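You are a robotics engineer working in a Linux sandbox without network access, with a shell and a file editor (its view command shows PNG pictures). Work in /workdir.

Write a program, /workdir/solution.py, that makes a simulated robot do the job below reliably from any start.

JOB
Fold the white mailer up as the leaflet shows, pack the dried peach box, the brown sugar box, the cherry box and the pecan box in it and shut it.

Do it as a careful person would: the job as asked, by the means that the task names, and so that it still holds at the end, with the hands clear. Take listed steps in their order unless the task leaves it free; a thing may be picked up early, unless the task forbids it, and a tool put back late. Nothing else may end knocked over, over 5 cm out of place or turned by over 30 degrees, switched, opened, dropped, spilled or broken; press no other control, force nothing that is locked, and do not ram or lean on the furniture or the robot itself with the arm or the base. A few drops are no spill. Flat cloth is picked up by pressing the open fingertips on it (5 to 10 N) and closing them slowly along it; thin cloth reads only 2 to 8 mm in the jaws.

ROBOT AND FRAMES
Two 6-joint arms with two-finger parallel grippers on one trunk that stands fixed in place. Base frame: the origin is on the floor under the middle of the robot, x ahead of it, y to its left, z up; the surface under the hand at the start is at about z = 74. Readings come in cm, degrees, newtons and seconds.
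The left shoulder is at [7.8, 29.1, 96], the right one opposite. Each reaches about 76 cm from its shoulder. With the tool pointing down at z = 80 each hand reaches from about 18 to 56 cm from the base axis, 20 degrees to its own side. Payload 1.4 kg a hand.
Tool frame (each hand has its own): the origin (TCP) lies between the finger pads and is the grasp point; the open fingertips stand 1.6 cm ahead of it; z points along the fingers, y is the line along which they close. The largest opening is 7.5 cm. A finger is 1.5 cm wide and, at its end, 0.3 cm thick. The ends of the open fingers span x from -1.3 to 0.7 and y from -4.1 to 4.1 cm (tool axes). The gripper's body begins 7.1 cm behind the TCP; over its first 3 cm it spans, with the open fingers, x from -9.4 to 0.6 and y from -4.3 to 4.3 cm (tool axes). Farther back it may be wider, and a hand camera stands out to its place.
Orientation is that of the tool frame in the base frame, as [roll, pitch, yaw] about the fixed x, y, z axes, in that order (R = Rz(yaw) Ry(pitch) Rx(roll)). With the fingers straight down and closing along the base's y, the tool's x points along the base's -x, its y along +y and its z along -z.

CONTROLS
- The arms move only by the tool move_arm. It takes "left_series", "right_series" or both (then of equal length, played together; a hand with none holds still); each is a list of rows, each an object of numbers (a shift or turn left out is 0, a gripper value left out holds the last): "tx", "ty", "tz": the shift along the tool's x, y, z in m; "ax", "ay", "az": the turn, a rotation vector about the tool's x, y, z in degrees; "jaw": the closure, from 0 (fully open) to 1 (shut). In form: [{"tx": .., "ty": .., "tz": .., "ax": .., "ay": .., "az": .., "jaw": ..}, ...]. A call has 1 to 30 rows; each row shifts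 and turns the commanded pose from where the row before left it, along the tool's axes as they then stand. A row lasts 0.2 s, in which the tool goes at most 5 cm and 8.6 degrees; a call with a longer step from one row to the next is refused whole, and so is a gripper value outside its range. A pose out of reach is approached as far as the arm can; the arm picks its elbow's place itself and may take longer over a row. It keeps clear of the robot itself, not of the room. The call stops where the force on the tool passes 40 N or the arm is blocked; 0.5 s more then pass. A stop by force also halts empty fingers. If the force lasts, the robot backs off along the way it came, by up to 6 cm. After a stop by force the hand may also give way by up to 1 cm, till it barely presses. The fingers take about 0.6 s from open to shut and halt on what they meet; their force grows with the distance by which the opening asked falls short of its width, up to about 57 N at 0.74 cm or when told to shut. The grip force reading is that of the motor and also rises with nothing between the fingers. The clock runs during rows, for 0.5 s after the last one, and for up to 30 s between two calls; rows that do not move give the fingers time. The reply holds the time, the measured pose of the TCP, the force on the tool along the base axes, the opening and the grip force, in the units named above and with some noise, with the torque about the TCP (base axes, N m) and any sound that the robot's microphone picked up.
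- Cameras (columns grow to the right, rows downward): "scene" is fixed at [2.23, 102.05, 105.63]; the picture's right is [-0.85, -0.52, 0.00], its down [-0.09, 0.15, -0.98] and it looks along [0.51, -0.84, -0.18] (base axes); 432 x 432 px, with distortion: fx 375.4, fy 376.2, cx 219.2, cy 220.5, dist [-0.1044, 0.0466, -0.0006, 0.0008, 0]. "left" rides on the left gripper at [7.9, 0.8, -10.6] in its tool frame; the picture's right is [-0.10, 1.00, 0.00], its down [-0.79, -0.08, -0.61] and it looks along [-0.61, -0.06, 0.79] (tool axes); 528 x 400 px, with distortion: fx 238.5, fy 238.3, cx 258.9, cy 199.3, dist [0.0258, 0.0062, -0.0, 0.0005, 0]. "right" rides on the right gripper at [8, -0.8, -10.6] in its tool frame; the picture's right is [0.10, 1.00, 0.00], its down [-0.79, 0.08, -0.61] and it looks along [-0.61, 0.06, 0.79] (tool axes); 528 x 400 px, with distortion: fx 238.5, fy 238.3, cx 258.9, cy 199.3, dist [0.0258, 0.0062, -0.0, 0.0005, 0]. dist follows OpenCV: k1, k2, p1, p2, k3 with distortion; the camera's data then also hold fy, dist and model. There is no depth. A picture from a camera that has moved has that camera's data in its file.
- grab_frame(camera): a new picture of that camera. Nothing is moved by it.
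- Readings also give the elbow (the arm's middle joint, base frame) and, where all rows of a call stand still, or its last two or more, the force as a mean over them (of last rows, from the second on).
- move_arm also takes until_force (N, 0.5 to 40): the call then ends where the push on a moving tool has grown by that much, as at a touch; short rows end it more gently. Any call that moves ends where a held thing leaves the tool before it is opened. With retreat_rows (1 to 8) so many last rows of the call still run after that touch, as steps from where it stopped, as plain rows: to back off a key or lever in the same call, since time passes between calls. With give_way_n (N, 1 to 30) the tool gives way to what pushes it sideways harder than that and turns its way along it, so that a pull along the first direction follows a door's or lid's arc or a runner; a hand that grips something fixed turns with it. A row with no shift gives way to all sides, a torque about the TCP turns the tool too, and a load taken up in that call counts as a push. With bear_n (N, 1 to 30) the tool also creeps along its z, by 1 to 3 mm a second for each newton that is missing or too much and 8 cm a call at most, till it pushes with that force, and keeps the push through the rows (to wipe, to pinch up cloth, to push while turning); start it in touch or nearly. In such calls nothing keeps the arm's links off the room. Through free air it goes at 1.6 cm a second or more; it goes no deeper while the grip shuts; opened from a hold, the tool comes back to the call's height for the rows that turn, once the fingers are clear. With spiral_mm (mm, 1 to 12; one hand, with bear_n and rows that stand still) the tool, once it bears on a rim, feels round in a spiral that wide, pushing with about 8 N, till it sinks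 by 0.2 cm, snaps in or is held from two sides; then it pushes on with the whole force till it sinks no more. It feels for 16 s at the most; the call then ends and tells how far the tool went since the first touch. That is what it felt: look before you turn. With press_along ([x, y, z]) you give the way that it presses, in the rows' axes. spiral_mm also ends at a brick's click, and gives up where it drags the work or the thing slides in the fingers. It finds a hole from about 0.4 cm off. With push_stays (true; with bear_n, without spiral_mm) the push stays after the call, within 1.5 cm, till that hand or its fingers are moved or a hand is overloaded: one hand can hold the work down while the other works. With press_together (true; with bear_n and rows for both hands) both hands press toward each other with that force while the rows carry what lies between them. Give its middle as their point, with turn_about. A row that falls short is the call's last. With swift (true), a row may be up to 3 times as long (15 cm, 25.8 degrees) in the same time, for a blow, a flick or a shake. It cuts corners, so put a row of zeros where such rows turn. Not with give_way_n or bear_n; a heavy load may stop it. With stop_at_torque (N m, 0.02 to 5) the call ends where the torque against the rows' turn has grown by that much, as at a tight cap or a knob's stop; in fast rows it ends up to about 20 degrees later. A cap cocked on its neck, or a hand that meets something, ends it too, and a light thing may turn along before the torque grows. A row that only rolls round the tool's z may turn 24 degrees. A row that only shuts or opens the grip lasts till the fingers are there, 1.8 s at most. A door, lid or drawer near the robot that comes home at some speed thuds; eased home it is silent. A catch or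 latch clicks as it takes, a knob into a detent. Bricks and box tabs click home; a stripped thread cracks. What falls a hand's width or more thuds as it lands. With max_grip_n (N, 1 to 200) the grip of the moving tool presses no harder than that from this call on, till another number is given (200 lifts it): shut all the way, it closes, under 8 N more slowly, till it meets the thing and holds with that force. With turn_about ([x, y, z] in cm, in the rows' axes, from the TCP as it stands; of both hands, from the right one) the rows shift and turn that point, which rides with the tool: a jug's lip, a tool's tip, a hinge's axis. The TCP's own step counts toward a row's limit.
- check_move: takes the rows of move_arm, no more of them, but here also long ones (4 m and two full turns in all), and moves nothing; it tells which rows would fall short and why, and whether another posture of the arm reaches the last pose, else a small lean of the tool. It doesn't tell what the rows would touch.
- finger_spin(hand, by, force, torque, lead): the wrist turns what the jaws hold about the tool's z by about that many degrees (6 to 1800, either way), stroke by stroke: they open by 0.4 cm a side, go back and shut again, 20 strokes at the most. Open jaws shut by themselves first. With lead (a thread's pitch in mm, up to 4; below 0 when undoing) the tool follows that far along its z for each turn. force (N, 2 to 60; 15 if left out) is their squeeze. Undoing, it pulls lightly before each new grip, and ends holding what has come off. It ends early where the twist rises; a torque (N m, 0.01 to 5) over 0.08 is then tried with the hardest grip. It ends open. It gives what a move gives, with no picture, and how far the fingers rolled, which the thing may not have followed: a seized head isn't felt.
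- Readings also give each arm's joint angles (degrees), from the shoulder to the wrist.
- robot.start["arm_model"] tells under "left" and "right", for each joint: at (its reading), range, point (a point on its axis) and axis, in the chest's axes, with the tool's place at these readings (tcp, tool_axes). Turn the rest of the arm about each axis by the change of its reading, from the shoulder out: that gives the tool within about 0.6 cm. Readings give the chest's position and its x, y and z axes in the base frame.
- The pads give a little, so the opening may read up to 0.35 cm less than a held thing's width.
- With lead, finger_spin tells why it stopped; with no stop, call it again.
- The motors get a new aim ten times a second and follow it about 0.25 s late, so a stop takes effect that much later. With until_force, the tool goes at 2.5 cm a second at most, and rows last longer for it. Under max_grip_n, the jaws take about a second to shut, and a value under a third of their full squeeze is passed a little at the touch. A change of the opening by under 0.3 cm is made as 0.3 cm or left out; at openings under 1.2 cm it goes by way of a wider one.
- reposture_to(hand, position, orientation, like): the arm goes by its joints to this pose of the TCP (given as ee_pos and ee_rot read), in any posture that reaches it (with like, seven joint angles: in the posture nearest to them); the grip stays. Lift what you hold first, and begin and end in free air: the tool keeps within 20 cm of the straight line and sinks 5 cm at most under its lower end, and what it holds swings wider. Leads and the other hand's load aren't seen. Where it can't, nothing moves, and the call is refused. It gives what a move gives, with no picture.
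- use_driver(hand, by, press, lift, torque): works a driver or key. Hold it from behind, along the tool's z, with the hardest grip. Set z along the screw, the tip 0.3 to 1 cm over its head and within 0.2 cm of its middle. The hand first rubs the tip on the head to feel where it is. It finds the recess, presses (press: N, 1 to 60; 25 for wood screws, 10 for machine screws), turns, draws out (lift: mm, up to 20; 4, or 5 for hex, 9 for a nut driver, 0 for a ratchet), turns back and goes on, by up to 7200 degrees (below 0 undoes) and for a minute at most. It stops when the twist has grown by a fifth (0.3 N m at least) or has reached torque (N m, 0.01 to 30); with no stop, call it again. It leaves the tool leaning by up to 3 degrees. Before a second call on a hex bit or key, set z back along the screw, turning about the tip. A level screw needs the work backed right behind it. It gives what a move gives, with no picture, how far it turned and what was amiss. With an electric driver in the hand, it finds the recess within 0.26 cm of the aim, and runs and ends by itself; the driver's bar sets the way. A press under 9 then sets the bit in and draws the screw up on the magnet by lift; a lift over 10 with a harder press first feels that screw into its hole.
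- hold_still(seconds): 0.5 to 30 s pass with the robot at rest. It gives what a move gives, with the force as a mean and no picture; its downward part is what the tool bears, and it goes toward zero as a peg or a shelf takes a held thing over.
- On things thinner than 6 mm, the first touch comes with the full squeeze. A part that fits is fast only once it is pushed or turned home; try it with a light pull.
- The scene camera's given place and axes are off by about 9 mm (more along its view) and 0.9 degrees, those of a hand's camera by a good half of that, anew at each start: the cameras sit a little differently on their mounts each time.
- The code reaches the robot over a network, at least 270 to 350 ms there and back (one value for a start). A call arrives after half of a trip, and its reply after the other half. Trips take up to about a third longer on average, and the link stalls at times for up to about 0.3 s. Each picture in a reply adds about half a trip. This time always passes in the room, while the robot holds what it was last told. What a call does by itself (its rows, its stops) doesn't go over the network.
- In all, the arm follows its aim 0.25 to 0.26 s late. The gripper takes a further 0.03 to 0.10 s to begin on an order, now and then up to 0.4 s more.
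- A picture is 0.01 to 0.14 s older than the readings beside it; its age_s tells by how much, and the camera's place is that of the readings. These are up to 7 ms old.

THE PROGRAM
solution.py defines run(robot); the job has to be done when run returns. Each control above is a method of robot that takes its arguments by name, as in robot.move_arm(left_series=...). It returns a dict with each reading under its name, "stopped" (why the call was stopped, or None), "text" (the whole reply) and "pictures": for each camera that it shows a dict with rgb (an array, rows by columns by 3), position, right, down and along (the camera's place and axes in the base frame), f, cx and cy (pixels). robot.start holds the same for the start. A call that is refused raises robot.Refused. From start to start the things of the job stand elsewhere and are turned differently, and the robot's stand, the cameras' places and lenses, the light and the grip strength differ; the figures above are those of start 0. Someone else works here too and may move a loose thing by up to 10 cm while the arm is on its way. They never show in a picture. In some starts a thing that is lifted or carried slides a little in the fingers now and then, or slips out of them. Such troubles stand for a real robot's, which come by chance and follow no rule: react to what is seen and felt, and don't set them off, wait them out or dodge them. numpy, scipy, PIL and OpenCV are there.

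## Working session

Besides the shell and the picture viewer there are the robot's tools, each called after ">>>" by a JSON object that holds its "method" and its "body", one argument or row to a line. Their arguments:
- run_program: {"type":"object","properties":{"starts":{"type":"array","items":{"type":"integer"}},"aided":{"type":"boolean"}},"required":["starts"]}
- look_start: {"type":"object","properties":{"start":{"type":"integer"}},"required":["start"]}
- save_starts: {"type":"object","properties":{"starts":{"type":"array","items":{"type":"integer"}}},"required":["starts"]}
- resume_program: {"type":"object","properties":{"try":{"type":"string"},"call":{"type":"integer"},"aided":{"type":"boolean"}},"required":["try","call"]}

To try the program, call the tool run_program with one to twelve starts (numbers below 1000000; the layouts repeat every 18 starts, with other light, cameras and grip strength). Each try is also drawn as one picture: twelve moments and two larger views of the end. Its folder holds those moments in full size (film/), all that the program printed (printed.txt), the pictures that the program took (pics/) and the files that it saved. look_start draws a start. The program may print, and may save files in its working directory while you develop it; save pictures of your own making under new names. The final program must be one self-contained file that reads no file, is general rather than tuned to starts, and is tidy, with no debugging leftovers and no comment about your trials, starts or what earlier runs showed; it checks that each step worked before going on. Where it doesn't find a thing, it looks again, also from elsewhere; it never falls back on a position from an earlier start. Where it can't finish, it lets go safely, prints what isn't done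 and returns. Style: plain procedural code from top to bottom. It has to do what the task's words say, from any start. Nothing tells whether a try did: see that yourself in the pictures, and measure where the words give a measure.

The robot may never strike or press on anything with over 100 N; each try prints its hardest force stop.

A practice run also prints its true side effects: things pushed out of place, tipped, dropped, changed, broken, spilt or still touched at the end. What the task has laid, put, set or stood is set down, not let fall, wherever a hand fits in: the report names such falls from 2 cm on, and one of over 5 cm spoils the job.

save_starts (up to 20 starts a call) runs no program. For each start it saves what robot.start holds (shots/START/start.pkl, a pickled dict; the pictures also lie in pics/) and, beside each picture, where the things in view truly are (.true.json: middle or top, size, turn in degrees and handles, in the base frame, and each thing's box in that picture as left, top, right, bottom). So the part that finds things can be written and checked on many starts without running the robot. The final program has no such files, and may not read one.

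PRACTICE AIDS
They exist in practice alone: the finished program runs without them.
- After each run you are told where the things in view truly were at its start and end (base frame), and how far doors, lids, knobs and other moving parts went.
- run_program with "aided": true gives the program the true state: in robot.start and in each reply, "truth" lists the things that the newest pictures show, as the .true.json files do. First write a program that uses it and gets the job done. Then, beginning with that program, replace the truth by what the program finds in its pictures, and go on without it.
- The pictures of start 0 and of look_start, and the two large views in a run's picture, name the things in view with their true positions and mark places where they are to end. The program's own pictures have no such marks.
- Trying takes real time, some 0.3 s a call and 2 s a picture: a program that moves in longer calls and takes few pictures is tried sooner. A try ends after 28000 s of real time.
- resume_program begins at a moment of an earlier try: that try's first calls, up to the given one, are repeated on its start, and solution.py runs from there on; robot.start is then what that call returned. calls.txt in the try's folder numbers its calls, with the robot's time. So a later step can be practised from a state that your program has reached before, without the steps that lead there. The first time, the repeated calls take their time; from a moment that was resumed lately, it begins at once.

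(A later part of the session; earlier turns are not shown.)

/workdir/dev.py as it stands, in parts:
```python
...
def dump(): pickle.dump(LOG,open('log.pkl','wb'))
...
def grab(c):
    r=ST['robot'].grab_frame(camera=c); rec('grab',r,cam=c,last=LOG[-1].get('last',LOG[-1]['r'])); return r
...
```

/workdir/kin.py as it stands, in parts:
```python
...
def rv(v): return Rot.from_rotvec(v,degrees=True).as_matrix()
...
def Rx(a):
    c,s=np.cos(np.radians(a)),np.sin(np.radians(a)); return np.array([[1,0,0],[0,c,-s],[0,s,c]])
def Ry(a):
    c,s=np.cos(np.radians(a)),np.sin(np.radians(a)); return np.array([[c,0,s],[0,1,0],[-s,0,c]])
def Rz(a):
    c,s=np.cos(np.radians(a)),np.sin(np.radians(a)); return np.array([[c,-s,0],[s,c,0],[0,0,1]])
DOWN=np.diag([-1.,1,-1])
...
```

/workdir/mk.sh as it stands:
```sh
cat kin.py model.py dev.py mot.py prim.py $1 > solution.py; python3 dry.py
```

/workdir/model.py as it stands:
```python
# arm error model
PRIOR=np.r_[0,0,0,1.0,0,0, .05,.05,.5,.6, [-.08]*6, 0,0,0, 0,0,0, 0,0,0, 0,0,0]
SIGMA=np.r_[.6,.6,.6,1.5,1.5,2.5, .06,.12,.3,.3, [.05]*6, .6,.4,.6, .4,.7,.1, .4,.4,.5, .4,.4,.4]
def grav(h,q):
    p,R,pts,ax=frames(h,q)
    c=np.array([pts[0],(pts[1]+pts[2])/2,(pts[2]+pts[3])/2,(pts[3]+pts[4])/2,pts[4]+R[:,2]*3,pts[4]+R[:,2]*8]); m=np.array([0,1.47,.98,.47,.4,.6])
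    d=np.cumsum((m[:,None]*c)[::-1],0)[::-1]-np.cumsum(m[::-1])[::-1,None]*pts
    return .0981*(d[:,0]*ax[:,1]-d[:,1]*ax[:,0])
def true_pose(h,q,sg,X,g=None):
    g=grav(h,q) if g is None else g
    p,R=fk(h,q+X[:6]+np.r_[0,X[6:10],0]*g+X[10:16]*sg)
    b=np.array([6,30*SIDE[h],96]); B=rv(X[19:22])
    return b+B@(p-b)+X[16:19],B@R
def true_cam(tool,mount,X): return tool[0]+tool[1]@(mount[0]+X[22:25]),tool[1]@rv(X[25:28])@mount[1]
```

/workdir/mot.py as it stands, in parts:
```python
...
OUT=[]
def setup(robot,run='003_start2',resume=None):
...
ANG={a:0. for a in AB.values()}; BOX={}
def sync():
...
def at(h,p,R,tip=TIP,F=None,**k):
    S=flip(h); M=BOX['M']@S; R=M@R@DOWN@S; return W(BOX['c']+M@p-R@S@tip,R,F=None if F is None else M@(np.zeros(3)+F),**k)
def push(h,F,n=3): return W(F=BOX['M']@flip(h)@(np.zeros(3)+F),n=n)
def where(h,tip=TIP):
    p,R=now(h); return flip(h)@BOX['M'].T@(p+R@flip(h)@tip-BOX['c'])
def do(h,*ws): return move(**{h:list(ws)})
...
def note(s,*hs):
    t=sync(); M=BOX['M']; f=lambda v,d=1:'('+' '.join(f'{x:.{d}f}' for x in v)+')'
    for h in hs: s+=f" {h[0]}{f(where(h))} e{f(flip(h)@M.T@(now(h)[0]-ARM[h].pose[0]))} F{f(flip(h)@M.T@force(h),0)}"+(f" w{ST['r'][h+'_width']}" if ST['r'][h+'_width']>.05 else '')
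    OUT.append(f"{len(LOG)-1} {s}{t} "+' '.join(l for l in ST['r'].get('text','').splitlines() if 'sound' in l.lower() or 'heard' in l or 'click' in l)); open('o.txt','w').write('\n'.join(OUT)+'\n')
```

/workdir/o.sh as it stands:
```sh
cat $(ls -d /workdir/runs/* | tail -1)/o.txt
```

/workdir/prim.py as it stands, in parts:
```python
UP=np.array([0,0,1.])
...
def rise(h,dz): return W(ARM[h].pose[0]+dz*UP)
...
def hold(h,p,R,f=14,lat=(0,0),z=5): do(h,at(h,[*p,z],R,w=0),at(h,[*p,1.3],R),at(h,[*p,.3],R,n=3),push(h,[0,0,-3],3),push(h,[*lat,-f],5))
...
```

>>> {"method": "run_program", "body": {
  "starts": [2],
  "aided": true
}}

```text
start 2: the program crashed; ended at 143 s after 49 calls; force stops 1, the hardest at 62 N; side effects: gift is still touched; picture: runs/023_start2/film.png
truly, at the start (base frame, cm): white mailer middle [39.0, 1.5, 74.1], turned -98.0 degrees; dried peach box middle [56.1, 38.4, 75.2], turned -106.0 degrees; white mailer inside top [39.4, 1.5, 74.3], turned -98.0 degrees; brown sugar box middle [49.1, -33.2, 75.2], turned 78.0 degrees; cherry box middle [35.1, 34.0, 75.0], turned 117.0 degrees; pecan box middle [29.1, -28.4, 75.0], turned 1.0 degrees; white mailer left front ear middle [31.1, 15.0, 74.1], turned to -0.0 degrees (shut 90.0, open 0.0); white mailer right front ear middle [27.8, -9.3, 74.1], turned to -0.0 degrees (shut 90.0, open 0.0); white mailer left outer wall middle [40.9, 14.9, 74.1], turned to 0.0 degrees (shut 90.0, open 0.0); white mailer left wall top middle [41.4, 18.8, 74.1], turned to 0.0 degrees (shut 90.0, open 0.0); white mailer front wall middle [29.4, 2.8, 74.1], turned to 0.0 degrees (shut 90.0, open 0.0); white mailer left inner wall middle [41.9, 22.7, 74.1], turned to 0.0 degrees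 (shut 90.0, open 0.0); white mailer right outer wall middle [37.2, -11.9, 74.1], turned to -0.0 degrees (shut 90.0, open 0.0); white mailer right wall top middle [36.7, -15.8, 74.1], turned to 0.0 degrees (shut 90.0, open 0.0); white mailer right inner wall middle [36.2, -19.7, 74.1], turned to 0.0 degrees (shut 90.0, open 0.0); white mailer left back ear middle [50.3, 12.4, 74.1], turned to 0.0 degrees (shut 90.0, open 0.0)
truly, at the end (base frame, cm): white mailer middle [40.1, 3.1, 74.1], turned -93.0 degrees; dried peach box middle [56.1, 38.4, 75.2], turned -106.0 degrees; white mailer inside top [40.5, 3.0, 74.3], turned -93.0 degrees; cherry box middle [35.1, 34.0, 75.0], turned 117.0 degrees; pecan box middle [29.1, -28.4, 75.0], turned 1.0 degrees; white mailer right outer wall middle [39.4, -10.4, 74.2], turned to 0.0 degrees (shut 90.0, open 0.0); white mailer left front ear middle [31.0, 15.8, 74.2], turned to 0.0 degrees (shut 90.0, open 0.0); white mailer right back ear middle [49.1, -9.6, 74.2], turned to 0.0 degrees (shut 90.0, open 0.0); white mailer right wall top middle [39.2, -14.4, 74.2], turned to -0.1 degrees (shut 90.0, open 0.0); white mailer left wall top middle [40.9, 20.5, 74.2], turned to -0.0 degrees (shut 90.0, open 0.0); white mailer left inner wall middle [41.1, 24.4, 74.2], turned to 0.0 degrees (shut 90.0, open 0.0); white mailer back wall middle [49.9, 2.6, 74.2], turned to 0.0 degrees (shut 90.0, open 0.0); white mailer right front ear middle [29.8, -8.7, 74.2], turned to 0.0 degrees (shut 90.0, open 0.0); white mailer left outer wall middle [40.7, 16.5, 74.2], turned to 0.0 degrees (shut 90.0, open 0.0); white mailer right inner wall middle [39.0, -18.3, 74.2], turned to 0.1 degrees (shut 90.0, open 0.0); white mailer front wall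 middle [30.3, 3.5, 74.2], turned to 1.2 degrees (shut 90.0, open 0.0)
truly, parts that move: white mailer left front ear turns from 90 (shut) to 0 (open) degrees: -0 at the start, -0 to -0 on the way, 0 at the end; white mailer right front ear turns from 90 (shut) to 0 (open) degrees: -0 at the start, -0 to -0 on the way, 0 at the end; white mailer left outer wall turns from 90 (shut) to 0 (open) degrees: 0 at the start, 0 to 0 on the way, 0 at the end; white mailer left wall top turns from 90 (shut) to 0 (open) degrees: 0 at the start, -0.1 to 0 on the way, -0 at the end; white mailer front wall turns from 90 (shut) to 0 (open) degrees: 0 at the start, 0 to 1.3 on the way, 1.2 at the end; white mailer left inner wall turns from 90 (shut) to 0 (open) degrees: 0 at the start, 0 to 0.1 on the way, 0 at the end; white mailer right outer wall turns from 90 (shut) to 0 (open) degrees: -0 at the start, -0 to -0 on the way, 0 at the end; white mailer right wall top turns from 90 (shut) to 0 (open) degrees: 0 at the start, -0.1 to 0 on the way, -0.1 at the end
Traceback (most recent call last):
  File "solution.py", line 284, in run
    drag((30,4),0); back_wall('left'); drag((40,3),0); front_wall('left'); ears('left'); side('left')
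                                                                           ~~~~^^^^^^^^
  File "solution.py", line 262, in ears
    x=P(-40,0,5.5); do(h,W(x['p']+BOX['M']@flip(h)@[0,5,6],x['R'],w=0),W(x['p']+BOX['M']@flip(h)@[0,4,0]),x); grab(h)
                    ~~^^^^^^^^^^^^^^^^^^^^^^^^^^^^^^^^^^^^^^^^^^^^^^^^^^^^^^^^^^^^^^^^^^^^^^^^^^^^^^^^^^^^^^
  File "solution.py", line 200, in do
    def do(h,*ws): return move(**{h:list(ws)})
                          ~~~~^^^^^^^^^^^^^^^^
  File "solution.py", line 177, in move
    if r['stopped'] or 'out of reach' in r['text']: dump(); raise Exception(f"{r['stopped']} {[l for l in r['text'].splitlines() if 'reach' in l]}")
                                                            ^^^^^^^^^^^^^^^^^^^^^^^^^^^^^^^^^^^^^^^^^^^^^^^^^^^^^^^^^^^^^^^^^^^^^^^^^^^^^^^^^^^^^^^^
Exception: stopped in row 10 (left hand): the force on the tool passed its limit at 62 N (the readings are from after the stop); the commanded pose is now the measured one []
```

```bash
sh /workdir/o.sh
```

```text
3 drag M[31.6, 4.0, 74.1] -3 t0 
4 drag M[29.9, 4.0, 74.2] 0 t0 
5 dragged 
9 touch l(20.9 15.1 0.2) e(0.1 -0.3 0.1) F(-0 -7 -3) 
10 pry l(20.5 9.9 4.0) e(-0.4 -3.1 -0.7) F(-1 -0 1) 
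11 free 
15 scoop l(19.3 13.4 2.1) e(-0.1 1.2 -0.4) F(-0 -4 -2) w5.0 M[30.4, 4.0, 74.1] -3 t0 
16 grip l(20.2 11.2 2.2) e(-0.3 0.1 0.1) F(0 -0 -0) 
24 (149, -75, 15, -2, -12) l(-1.2 13.2 6.0) e(-2.1 1.4 -4.6) F(1 -1 -1) M[30.5, 4.0, 74.1] -3 t0 
27 free 
31 drag M[39.6, 3.0, 74.1] -1 t0 
32 dragged 
36 touch l(-13.8 2.4 0.3) e(-0.0 0.6 0.1) F(7 -2 -6) M[39.7, 3.0, 74.1] -1 t0 
37 pry l(-6.9 1.1 6.1) e(5.5 -0.8 1.4) F(-1 1 2) F=1 M[40.1, 3.1, 74.1] -3 t0 
38 free 
39 stage2 l(-6.8 1.8 5.8) e(1.6 0.4 -0.2) F(-1 1 2) 
40 free 
41 over l(1.4 6.9 2.3) e(3.0 1.1 -1.2) F(-0 0 1) 
42 free 
46 ear l(5.3 6.6 4.5) e(0.9 -0.0 0.3) F(0 -1 -1) 
48 free 
```

```bash
cd /workdir; cat > e13.py <<'E'
def trial(h,edge,inward,R0,w,tilt,r,f,lift,keys,mode):
    edge=np.array([*edge,0.]); u=np.array([*inward,0.]); z=UP; ax=np.cross(z,u); R=rv(-ax*tilt)@R0
    s=np.sign((R0@DOWN)[:,1]@u); tip=np.array([.5,s*(.25 if w==0 else -w/2),1.6])
    do(h,at(h,edge-1*u+2*z,R,tip,w=w),at(h,edge-1*u+1*z,R,tip,n=2),at(h,edge-1*u,R,tip,n=3),push(h,-4*z,3)); a=where(h,tip)
    if mode:
        do(h,at(h,edge,R,tip,n=3,F=2*u-1.5*z),push(h,6*u-1.5*z)); b=where(h,tip)
        do(h,at(h,b*[1,1,0],R,tip,n=2,F=1*u-1.5*z),push(h,1*u-4*z,2)); c=where(h,tip)
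        do(h,push(h,f*u-4*z,3))
    else:
        do(h,at(h,edge,R,tip,n=3,F=3*u-4*z),push(h,10*u-4*z,6)); b=c=where(h,tip)
        do(h,at(h,b*[1,1,0],R,tip,n=2,F=f*u-4*z))
    d=where(h,tip); p0=d*[1,1,0]
    do(h,*[at(h,p0+r*u-rv(ax*t)@u*r,R,tip,F=rv(ax*t)@(f*u+min(t/10,1)*lift*z),n=1) for t in np.linspace(0,11,6)]); sync(); e=where(h,tip)
    OUT.append(f"{keys[0]} w{w} t{tilt} f{f} m{mode} "+' '.join(f"({(p-edge)@u:.1f} {p[2]:.2f})" for p in (a,b,c,d,e))+f" -> {sum(ANG[k] for k in keys):.0f}")
    do(h,at(h,e,R,tip,F=0,n=2),at(h,edge-1.5*u+1.5*z,R,tip))
def run(robot):
    setup(robot); grab('scene'); sync(); h='left'
    do(h,at(h,[-14.7,10,9],Rz(-90)))
    hold('right',(4,1),Rx(-35),17,(-3,-2),9); grab(h)
    for mode in (0,1):
      for w,t in ((0,0),(0,12),(5,8),(5,18)):
        for f in (3,6): trial(h,(-13.43,4),(1,0),Rx(-15)@Rz(-90),w,t,7.28,f,2.5,['F'],mode)
    do(h,rise(h,5),at(h,[0,27,7],Ry(-15))); grab(h)
    for mode in (0,1):
      for w,t in ((0,0),(0,12),(5,8),(5,18)):
        for f in (1.5,3): trial(h,(0,24.88),(0,-1),Ry(-15),w,t,15,f,.7,['lO','lt','lI'],mode)
    note(''); dump()
E
sh mk.sh e13.py
```

```text
SLAB 15 left [22.88  7.99 74.75] 1.0057132031106413
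SLAB 15 left [22.47  8.36 74.51] 0.7648580862064218
SLAB 15 left [22.16  8.72 74.3 ] 0.5792476397898767
SLAB 19 left [23.88  6.72 77.78] 1.3642166883543396
SLAB 20 left [23.87  7.12 75.79] 1.575043536346044
SLAB 20 left [23.8   7.1  75.46] 1.5411200629620438
SLAB 20 left [23.7   7.08 75.13] 1.5009254392016587
SLAB 20 left [22.85  7.97 74.74] 1.0056482121059602
SLAB 20 left [22.47  8.36 74.51] 0.7668584543783474
SLAB 20 left [22.16  8.72 74.3 ] 0.5792432156570477
SLAB 24 left [23.88  6.72 77.78] 1.3642166883543396
SLAB 57 left [22.88  7.99 74.75] 1.0057132031106413
SLAB 57 left [22.47  8.36 74.51] 0.7648580862064218
SLAB 57 left [22.16  8.72 74.3 ] 0.5792476397898767
SLAB 62 left [23.88  6.72 77.78] 1.3642166883543432
SLAB 63 left [23.87  7.12 75.79] 1.575043536346044
SLAB 63 left [23.8   7.1  75.46] 1.5411200629620438
SLAB 63 left [23.7   7.08 75.13] 1.5009254392016587
SLAB 63 left [22.85  7.97 74.74] 1.0056482121059602
SLAB 63 left [22.47  8.36 74.51] 0.7668584543783474
SLAB 63 left [22.16  8.72 74.3 ] 0.5792432156570477
SLAB 68 left [23.88  6.72 77.78] 1.3642166883543396
dry ok 183
```

>>> {"method": "run_program", "body": {
  "starts": [2],
  "aided": true
}}

```text
start 2: the program crashed; ended at 36 s after 15 calls; force stops 0; side effects: gift is still touched; picture: runs/024_start2/film.png
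truly, at the start (base frame, cm): white mailer middle [39.0, 1.5, 74.1], turned -98.0 degrees; dried peach box middle [56.1, 38.4, 75.2], turned -106.0 degrees; white mailer inside top [39.4, 1.5, 74.3], turned -98.0 degrees; brown sugar box middle [49.1, -33.2, 75.2], turned 78.0 degrees; cherry box middle [35.1, 34.0, 75.0], turned 117.0 degrees; pecan box middle [29.1, -28.4, 75.0], turned 1.0 degrees; white mailer left front ear middle [31.1, 15.0, 74.1], turned to -0.0 degrees (shut 90.0, open 0.0); white mailer right front ear middle [27.8, -9.3, 74.1], turned to -0.0 degrees (shut 90.0, open 0.0); white mailer left outer wall middle [40.9, 14.9, 74.1], turned to 0.0 degrees (shut 90.0, open 0.0); white mailer left wall top middle [41.4, 18.8, 74.1], turned to 0.0 degrees (shut 90.0, open 0.0); white mailer front wall middle [29.4, 2.8, 74.1], turned to 0.0 degrees (shut 90.0, open 0.0); white mailer left inner wall middle [41.9, 22.7, 74.1], turned to 0.0 degrees (shut 90.0, open 0.0); white mailer right outer wall middle [37.2, -11.9, 74.1], turned to -0.0 degrees (shut 90.0, open 0.0); white mailer right wall top middle [36.7, -15.8, 74.1], turned to 0.0 degrees (shut 90.0, open 0.0); white mailer right inner wall middle [36.2, -19.7, 74.1], turned to 0.0 degrees (shut 90.0, open 0.0); white mailer left back ear middle [50.3, 12.4, 74.1], turned to 0.0 degrees (shut 90.0, open 0.0)
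truly, at the end (base frame, cm): white mailer middle [39.2, 1.5, 74.1], turned -98.0 degrees; dried peach box middle [56.1, 38.4, 75.2], turned -106.0 degrees; white mailer inside top [39.6, 1.4, 74.3], turned -98.0 degrees; brown sugar box middle [49.1, -33.2, 75.2], turned 78.0 degrees; cherry box middle [35.1, 34.0, 75.0], turned 117.0 degrees; pecan box middle [29.1, -28.4, 75.0], turned 1.0 degrees; white mailer back wall middle [48.9, 0.1, 74.1], turned to 0.0 degrees (shut 90.0, open 0.0); white mailer front wall middle [29.5, 2.9, 74.2], turned to 0.0 degrees (shut 90.0, open 0.0); white mailer left front ear middle [31.4, 15.0, 74.2], turned to 0.0 degrees (shut 90.0, open 0.0); white mailer right back ear middle [47.0, -12.0, 74.2], turned to 0.0 degrees (shut 90.0, open 0.0); white mailer right outer wall middle [37.2, -11.9, 74.2], turned to 0.0 degrees (shut 90.0, open 0.0); white mailer left back ear middle [50.5, 12.2, 74.2], turned to 0.0 degrees (shut 90.0, open 0.0); white mailer lid middle [58.4, -1.3, 74.2], turned to -0.0 degrees (shut 90.0, open 0.0); white mailer left outer wall middle [41.1, 14.8, 74.2], turned to 0.0 degrees (shut 90.0, open 0.0); white mailer right wall top middle [36.7, -15.8, 74.2], turned to 0.0 degrees (shut 90.0, open 0.0); white mailer right front ear middle [27.9, -9.2, 74.2], turned to 0.0 degrees (shut 90.0, open 0.0)
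truly, parts that move: white mailer left front ear turns from 90 (shut) to 0 (open) degrees: -0 at the start, -0 to -0 on the way, 0 at the end; white mailer right front ear turns from 90 (shut) to 0 (open) degrees: -0 at the start, -0 to -0 on the way, 0 at the end; white mailer left outer wall turns from 90 (shut) to 0 (open) degrees: 0 at the start, 0 to 0 on the way, 0 at the end; white mailer left wall top turns from 90 (shut) to 0 (open) degrees: 0 at the start, 0 to 0 on the way, 0 at the end; white mailer front wall turns from 90 (shut) to 0 (open) degrees: 0 at the start, 0 to 8.8 on the way, 0 at the end; white mailer left inner wall turns from 90 (shut) to 0 (open) degrees: 0 at the start, 0 to 0 on the way, 0 at the end; white mailer right outer wall turns from 90 (shut) to 0 (open) degrees: -0 at the start, -0 to -0 on the way, 0 at the end; white mailer right wall top turns from 90 (shut) to 0 (open) degrees: 0 at the start, 0 to 0 on the way, 0 at the end
SLAB 15 left [23.08  7.99 74.75] 1.204677826148309
SLAB 15 left [22.67  8.35 74.51] 0.9603785214103446
SLAB 15 left [22.35  8.71 74.29] 0.7728821837148097
Traceback (most recent call last):
  File "solution.py", line 303, in run
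    for f in (3,6): trial(h,(-13.43,4),(1,0),Rx(-15)@Rz(-90),w,t,7.28,f,2.5,['F'],mode)
                    ~~~~~^^^^^^^^^^^^^^^^^^^^^^^^^^^^^^^^^^^^^^^^^^^^^^^^^^^^^^^^^^^^^^
  File "solution.py", line 285, in trial
    do(h,at(h,edge-1*u+2*z,R,tip,w=w),at(h,edge-1*u+1*z,R,tip,n=2),at(h,edge-1*u,R,tip,n=3),push(h,-4*z,3)); a=where(h,tip)
    ~~^^^^^^^^^^^^^^^^^^^^^^^^^^^^^^^^^^^^^^^^^^^^^^^^^^^^^^^^^^^^^^^^^^^^^^^^^^^^^^^^^^^^^^^^^^^^^^^^^^^^^
  File "solution.py", line 200, in do
    def do(h,*ws): return move(**{h:list(ws)})
                          ~~~~^^^^^^^^^^^^^^^^
  File "solution.py", line 177, in move
    if r['stopped'] or 'out of reach' in r['text']: dump(); raise Exception(f"{r['stopped']} {[l for l in r['text'].splitlines() if 'reach' in l]}")
                                                            ^^^^^^^^^^^^^^^^^^^^^^^^^^^^^^^^^^^^^^^^^^^^^^^^^^^^^^^^^^^^^^^^^^^^^^^^^^^^^^^^^^^^^^^^
Exception: None ["left hand out of reach, approached as far as the arm can: row 11 (row 11: the arm would meet the robot's body; short by 0.6 cm and 1.0 degrees)"]
```

```bash
sh /workdir/o.sh
```

```text
cat: /workdir/runs/024_start2/o.txt: No such file or directory
```

```bash
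cd /workdir; sed -i "s/sync(); h='left'/sync(); h='left'; drag((43,1),-8)/; s/^    do(h,at(h,e,R,tip,F=0,n=2),at(h,edge-1.5\*u+1.5\*z,R,tip))/&; open('o.txt','w').write(chr(10).join(OUT))/" e13.py; sh mk.sh e13.py
```

```text
dry ok 187
```

>>> {"method": "run_program", "body": {
  "starts": [2],
  "aided": true
}}

```text
start 2: the program ran to its end; ended at 390 s after 186 calls; force stops 0; side effects: gift is still touched; picture: runs/025_start2/film.png
truly, at the start (base frame, cm): white mailer middle [39.0, 1.5, 74.1], turned -98.0 degrees; dried peach box middle [56.1, 38.4, 75.2], turned -106.0 degrees; white mailer inside top [39.4, 1.5, 74.3], turned -98.0 degrees; brown sugar box middle [49.1, -33.2, 75.2], turned 78.0 degrees; cherry box middle [35.1, 34.0, 75.0], turned 117.0 degrees; pecan box middle [29.1, -28.4, 75.0], turned 1.0 degrees; white mailer left front ear middle [31.1, 15.0, 74.1], turned to -0.0 degrees (shut 90.0, open 0.0); white mailer right front ear middle [27.8, -9.3, 74.1], turned to -0.0 degrees (shut 90.0, open 0.0); white mailer left outer wall middle [40.9, 14.9, 74.1], turned to 0.0 degrees (shut 90.0, open 0.0); white mailer left wall top middle [41.4, 18.8, 74.1], turned to 0.0 degrees (shut 90.0, open 0.0); white mailer front wall middle [29.4, 2.8, 74.1], turned to 0.0 degrees (shut 90.0, open 0.0); white mailer left inner wall middle [41.9, 22.7, 74.1], turned to 0.0 degrees (shut 90.0, open 0.0); white mailer right outer wall middle [37.2, -11.9, 74.1], turned to -0.0 degrees (shut 90.0, open 0.0); white mailer right wall top middle [36.7, -15.8, 74.1], turned to 0.0 degrees (shut 90.0, open 0.0); white mailer right inner wall middle [36.2, -19.7, 74.1], turned to 0.0 degrees (shut 90.0, open 0.0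); white mailer left back ear middle [50.3, 12.4, 74.1], turned to 0.0 degrees (shut 90.0, open 0.0)
truly, at the end (base frame, cm): white mailer middle [43.3, 1.2, 74.1], turned -98.0 degrees; dried peach box middle [56.1, 38.4, 75.2], turned -106.0 degrees; white mailer inside top [43.6, 1.1, 74.3], turned -98.0 degrees; brown sugar box middle [49.1, -33.2, 75.2], turned 78.0 degrees; cherry box middle [35.1, 34.0, 75.0], turned 117.0 degrees; pecan box middle [29.1, -28.4, 75.0], turned 1.0 degrees; white mailer left inner wall middle [46.4, 22.3, 74.2], turned to 0.6 degrees (shut 90.0, open 0.0); white mailer back wall middle [53.0, -0.3, 74.1], turned to 0.0 degrees (shut 90.0, open 0.0); white mailer left wall top middle [45.8, 18.4, 74.2], turned to 0.4 degrees (shut 90.0, open 0.0); white mailer left outer wall middle [45.2, 14.5, 74.2], turned to 0.0 degrees (shut 90.0, open 0.0); white mailer right back ear middle [51.0, -12.4, 74.2], turned to 0.0 degrees (shut 90.0, open 0.0); white mailer right outer wall middle [41.3, -12.2, 74.2], turned to 0.0 degrees (shut 90.0, open 0.0); white mailer front wall middle [33.6, 2.6, 74.2], turned to 0.0 degrees (shut 90.0, open 0.0); white mailer left back ear middle [54.6, 11.9, 74.2], turned to 0.0 degrees (shut 90.0, open 0.0); white mailer lid middle [62.5, -1.7, 74.1], turned to -0.0 degrees (shut 90.0, open 0.0); white mailer left front ear middle [35.5, 14.7, 74.2], turned to 0.0 degrees (shut 90.0, open 0.0)
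truly, parts that move: white mailer left front ear turns from 90 (shut) to 0 (open) degrees: -0 at the start, -0 to -0 on the way, 0 at the end; white mailer right front ear turns from 90 (shut) to 0 (open) degrees: -0 at the start, -0 to 0.3 on the way, 0.3 at the end; white mailer left outer wall turns from 90 (shut) to 0 (open) degrees: 0 at the start, 0 to 6.7 on the way, 0 at the end; white mailer left wall top turns from 90 (shut) to 0 (open) degrees: 0 at the start, -0.1 to 5.4 on the way, 0.4 at the end; white mailer front wall turns from 90 (shut) to 0 (open) degrees: 0 at the start, 0 to 8.5 on the way, 0 at the end; white mailer left inner wall turns from 90 (shut) to 0 (open) degrees: 0 at the start, 0 to 5.1 on the way, 0.6 at the end; white mailer right outer wall turns from 90 (shut) to 0 (open) degrees: -0 at the start, -0 to -0 on the way, 0 at the end; white mailer right wall top turns from 90 (shut) to 0 (open) degrees: 0 at the start, -0.1 to 0 on the way, -0.1 at the end
```

```bash
sh /workdir/o.sh
```

```text
3 drag M[42.9, 1.2, 74.1] -7 t0 
4 dragged M[43.0, 1.2, 74.2] -7 t0 
F w0 t0 f3 m0 (-1.3 -0.00) (-0.2 0.15) (-0.2 0.15) (0.1 0.06) (3.2 2.75) -> 0
F w0 t0 f6 m0 (-1.5 -0.01) (-0.2 0.19) (-0.2 0.19) (0.1 0.15) (-0.0 1.15) -> 8
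F w0 t12 f3 m0 (-1.3 0.09) (6.2 3.02) (6.2 3.02) (7.9 0.48) (11.4 3.26) -> 0
F w0 t12 f6 m0 (-1.5 0.08) (6.2 2.98) (6.2 2.98) (10.4 1.10) (16.3 4.48) -> 0
F w5 t8 f3 m0 (-1.5 0.00) (-0.1 0.20) (-0.1 0.20) (0.2 0.07) (3.0 2.66) -> 0
F w5 t8 f6 m0 (-1.8 0.01) (-0.1 0.20) (-0.1 0.20) (0.1 0.09) (-0.0 1.04) -> 8
F w5 t18 f3 m0 (-1.2 0.05) (6.1 2.81) (6.1 2.81) (7.6 0.39) (11.4 3.40) -> 0
F w5 t18 f6 m0 (-1.7 0.06) (6.2 3.07) (6.2 3.07) (9.9 0.99) (15.7 4.47) -> 0
F w0 t0 f3 m1 (-1.3 -0.02) (-0.0 0.17) (0.2 -0.02) (0.0 0.05) (2.7 2.59) -> 0
F w0 t0 f6 m1 (-1.4 -0.02) (-0.1 0.17) (0.1 -0.01) (-0.1 0.07) (-0.1 1.07) -> 8
F w0 t12 f3 m1 (-1.3 0.06) (4.5 2.35) (5.4 0.37) (5.4 0.45) (8.9 3.08) -> 0
F w0 t12 f6 m1 (-1.5 0.06) (4.0 2.00) (4.9 0.33) (7.7 1.57) (13.6 4.29) -> 0
F w5 t8 f3 m1 (-1.5 0.05) (4.8 1.50) (6.0 0.29) (6.8 0.67) (10.4 2.40) -> 0
F w5 t8 f6 m1 (-1.8 -0.00) (5.0 1.51) (6.3 0.32) (7.2 0.51) (13.4 3.39) -> 0
F w5 t18 f3 m1 (-1.3 0.05) (4.3 2.05) (5.1 0.37) (5.1 0.40) (8.8 3.13) -> 0
F w5 t18 f6 m1 (-1.7 0.07) (4.2 2.12) (5.0 0.36) (7.4 1.49) (13.3 4.51) -> 0
lO w0 t0 f1.5 m0 (-1.1 -0.04) (-0.1 -0.02) (-0.1 -0.02) (0.3 0.02) (0.4 2.59) -> 13
lO w0 t0 f3 m0 (-1.1 -0.07) (-0.1 -0.01) (-0.1 -0.01) (0.2 -0.03) (0.4 2.64) -> 15
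lO w0 t12 f1.5 m0 (-1.0 0.00) (0.0 -0.02) (0.0 -0.02) (0.3 0.09) (0.3 2.52) -> 13
lO w0 t12 f3 m0 (-1.1 0.04) (0.0 -0.06) (0.0 -0.06) (0.4 0.05) (0.4 2.60) -> 14
lO w5 t8 f1.5 m0 (-0.9 -0.04) (0.0 0.01) (0.0 0.01) (0.3 0.03) (0.4 2.66) -> 15
lO w5 t8 f3 m0 (-1.0 -0.02) (0.0 -0.01) (0.0 -0.01) (0.3 0.03) (0.3 2.65) -> 14
lO w5 t18 f1.5 m0 (-1.0 0.02) (-1.0 0.07) (-1.0 0.07) (0.1 0.02) (0.4 2.76) -> 14
lO w5 t18 f3 m0 (-1.0 0.03) (0.0 -0.03) (0.0 -0.03) (0.3 0.05) (0.4 2.59) -> 15
lO w0 t0 f1.5 m1 (-1.0 -0.06) (0.1 0.02) (0.1 -0.05) (0.1 -0.06) (0.4 2.53) -> 14
lO w0 t0 f3 m1 (-1.2 -0.06) (-0.0 0.02) (0.2 -0.05) (0.1 -0.03) (0.4 2.64) -> 16
lO w0 t12 f1.5 m1 (-0.9 0.00) (0.1 0.03) (0.2 0.06) (0.2 0.04) (0.4 2.74) -> 14
lO w0 t12 f3 m1 (-1.0 0.04) (0.1 -0.04) (0.3 0.02) (0.2 -0.01) (0.4 2.60) -> 14
lO w5 t8 f1.5 m1 (-0.9 -0.08) (0.1 0.00) (0.1 -0.01) (0.2 -0.01) (0.4 2.65) -> 14
lO w5 t8 f3 m1 (-1.2 -0.06) (0.1 0.02) (0.2 -0.00) (0.1 -0.02) (0.3 2.53) -> 14
lO w5 t18 f1.5 m1 (-1.1 0.02) (0.1 0.04) (0.2 0.05) (0.2 0.04) (0.2 2.74) -> 14
lO w5 t18 f3 m1 (-1.2 0.03) (-0.0 -0.02) (0.1 -0.00) (0.1 0.01) (0.3 2.53) -> 13
186  lO=0 lt=0 lI=1 
```

```bash
cd /workdir && ls && cat kin.py model.py
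```

```text
CAL.pkl
V.pkl
an.py
cal0.py
cal1.py
dev.py
dry.py
e1.py
e10.py
e11.py
e12.py
e13.py
e2.py
e3.py
e4.py
e5.py
e6.py
e7.py
e8.py
e9.py
fit0.py
fit1.py
fit2.py
kin.py
lib0.py
mk.sh
model.py
mont.py
mot.py
o.sh
o.txt
pics
prim.py
runs
shots
show.py
solution.py
start0
t1.py
v
import numpy as np, cv2, pickle
from scipy.spatial.transform import Rotation as Rot
np.set_printoptions(precision=2,suppress=True,linewidth=200)
def rotm(rpy): return Rot.from_euler('xyz',rpy,degrees=True).as_matrix()
def rv(v): return Rot.from_rotvec(v,degrees=True).as_matrix()
def rvec(R): return Rot.from_matrix(R).as_rotvec(degrees=True)
def Rx(a):
    c,s=np.cos(np.radians(a)),np.sin(np.radians(a)); return np.array([[1,0,0],[0,c,-s],[0,s,c]])
def Ry(a):
    c,s=np.cos(np.radians(a)),np.sin(np.radians(a)); return np.array([[c,0,s],[0,1,0],[-s,0,c]])
def Rz(a):
    c,s=np.cos(np.radians(a)),np.sin(np.radians(a)); return np.array([[c,-s,0],[s,c,0],[0,0,1]])
DOWN=np.diag([-1.,1,-1])
SIDE={'left':1,'right':-1}
def pose(r,h): return np.array(r[h+'_ee_pos'],float),rotm(r[h+'_ee_rot'])
def joints(r,h): return np.array(r[h+'_joint angles'],float)[[0,1,3,4,5,6]]
UPPER,FORE,BEND,WRIST,HAND,CRANK=26.4,25.224,13.76,7.39,16.64,4.40
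LIM=np.array([[-148,173],[-88,118],[2,175],[-88,88],[2,178],[-118,118]],float)
def frames(h,q):
    s=SIDE[h]; R1=Rz(-s*q[0]); b=np.array([6,30*s,96.]); p2=b+R1@[2,0,0]
    p3=p2+R1@Ry(q[1])@[0,0,UPPER]; p4=p3+R1@Ry(q[1]+q[2]-BEND)@[0,0,FORE]
    R4=R1@Ry(q[1]+q[2]+q[3]); p5=p4+R4@[0,0,WRIST]
    R=R4@Rx(-s*(q[4]-90))@Rz(-s*q[5]); p=p5+R@[CRANK,0,HAND]
    pts=np.array([b,p2,p3,p4,p5,p5]); ax=np.array([[0,0,-s],R1[:,1],R1[:,1],R1[:,1],-s*R4[:,0],-s*R[:,2]])
    return p,R,pts,ax
def fk(h,q): return frames(h,q)[:2]
def jac(h,q):
    p,R,pts,ax=frames(h,q); return np.vstack([np.cross(ax,p-pts).T,ax.T])
def ik(h,p,R):
    s=SIDE[h]; w=np.asarray(p)-R@[CRANK,0,HAND]-[6,30*s,96]
    a=np.degrees(np.arctan2(w[1],w[0])); R1=Rz(a); z=R1.T@R[:,2]
    pitch=np.degrees(np.arctan2(z[0],z[2]))%360
    L=Ry(pitch).T@R1.T@R
    roll=np.degrees(np.arctan2(-L[1,2],L[2,2])); spin=np.degrees(np.arctan2(-L[0,1],L[0,0]))
    u=np.hypot(w[0],w[1])-2-WRIST*np.sin(np.radians(pitch)); v=w[2]-WRIST*np.cos(np.radians(pitch))
    c=(u*u+v*v-UPPER**2-FORE**2)/(2*UPPER*FORE); e=np.arccos(np.clip(c,-1,1))
    q2=np.degrees(np.arctan2(u,v)-np.arctan2(FORE*np.sin(e),UPPER+FORE*np.cos(e)))
    q3=np.degrees(e)+BEND
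    q=np.array([-s*a,q2,q3,pitch-q2-q3,90-s*roll,-s*spin])
    if c>1: q[2]=-100*(c-1)
    return q
def margin(q): return min((q-LIM[:,0]).min(),(LIM[:,1]-q).min(),q[2]-20)
# arm error model
PRIOR=np.r_[0,0,0,1.0,0,0, .05,.05,.5,.6, [-.08]*6, 0,0,0, 0,0,0, 0,0,0, 0,0,0]
SIGMA=np.r_[.6,.6,.6,1.5,1.5,2.5, .06,.12,.3,.3, [.05]*6, .6,.4,.6, .4,.7,.1, .4,.4,.5, .4,.4,.4]
def grav(h,q):
    p,R,pts,ax=frames(h,q)
    c=np.array([pts[0],(pts[1]+pts[2])/2,(pts[2]+pts[3])/2,(pts[3]+pts[4])/2,pts[4]+R[:,2]*3,pts[4]+R[:,2]*8]); m=np.array([0,1.47,.98,.47,.4,.6])
    d=np.cumsum((m[:,None]*c)[::-1],0)[::-1]-np.cumsum(m[::-1])[::-1,None]*pts
    return .0981*(d[:,0]*ax[:,1]-d[:,1]*ax[:,0])
def true_pose(h,q,sg,X,g=None):
    g=grav(h,q) if g is None else g
    p,R=fk(h,q+X[:6]+np.r_[0,X[6:10],0]*g+X[10:16]*sg)
    b=np.array([6,30*SIDE[h],96]); B=rv(X[19:22])
    return b+B@(p-b)+X[16:19],B@R
def true_cam(tool,mount,X): return tool[0]+tool[1]@(mount[0]+X[22:25]),tool[1]@rv(X[25:28])@mount[1]
```

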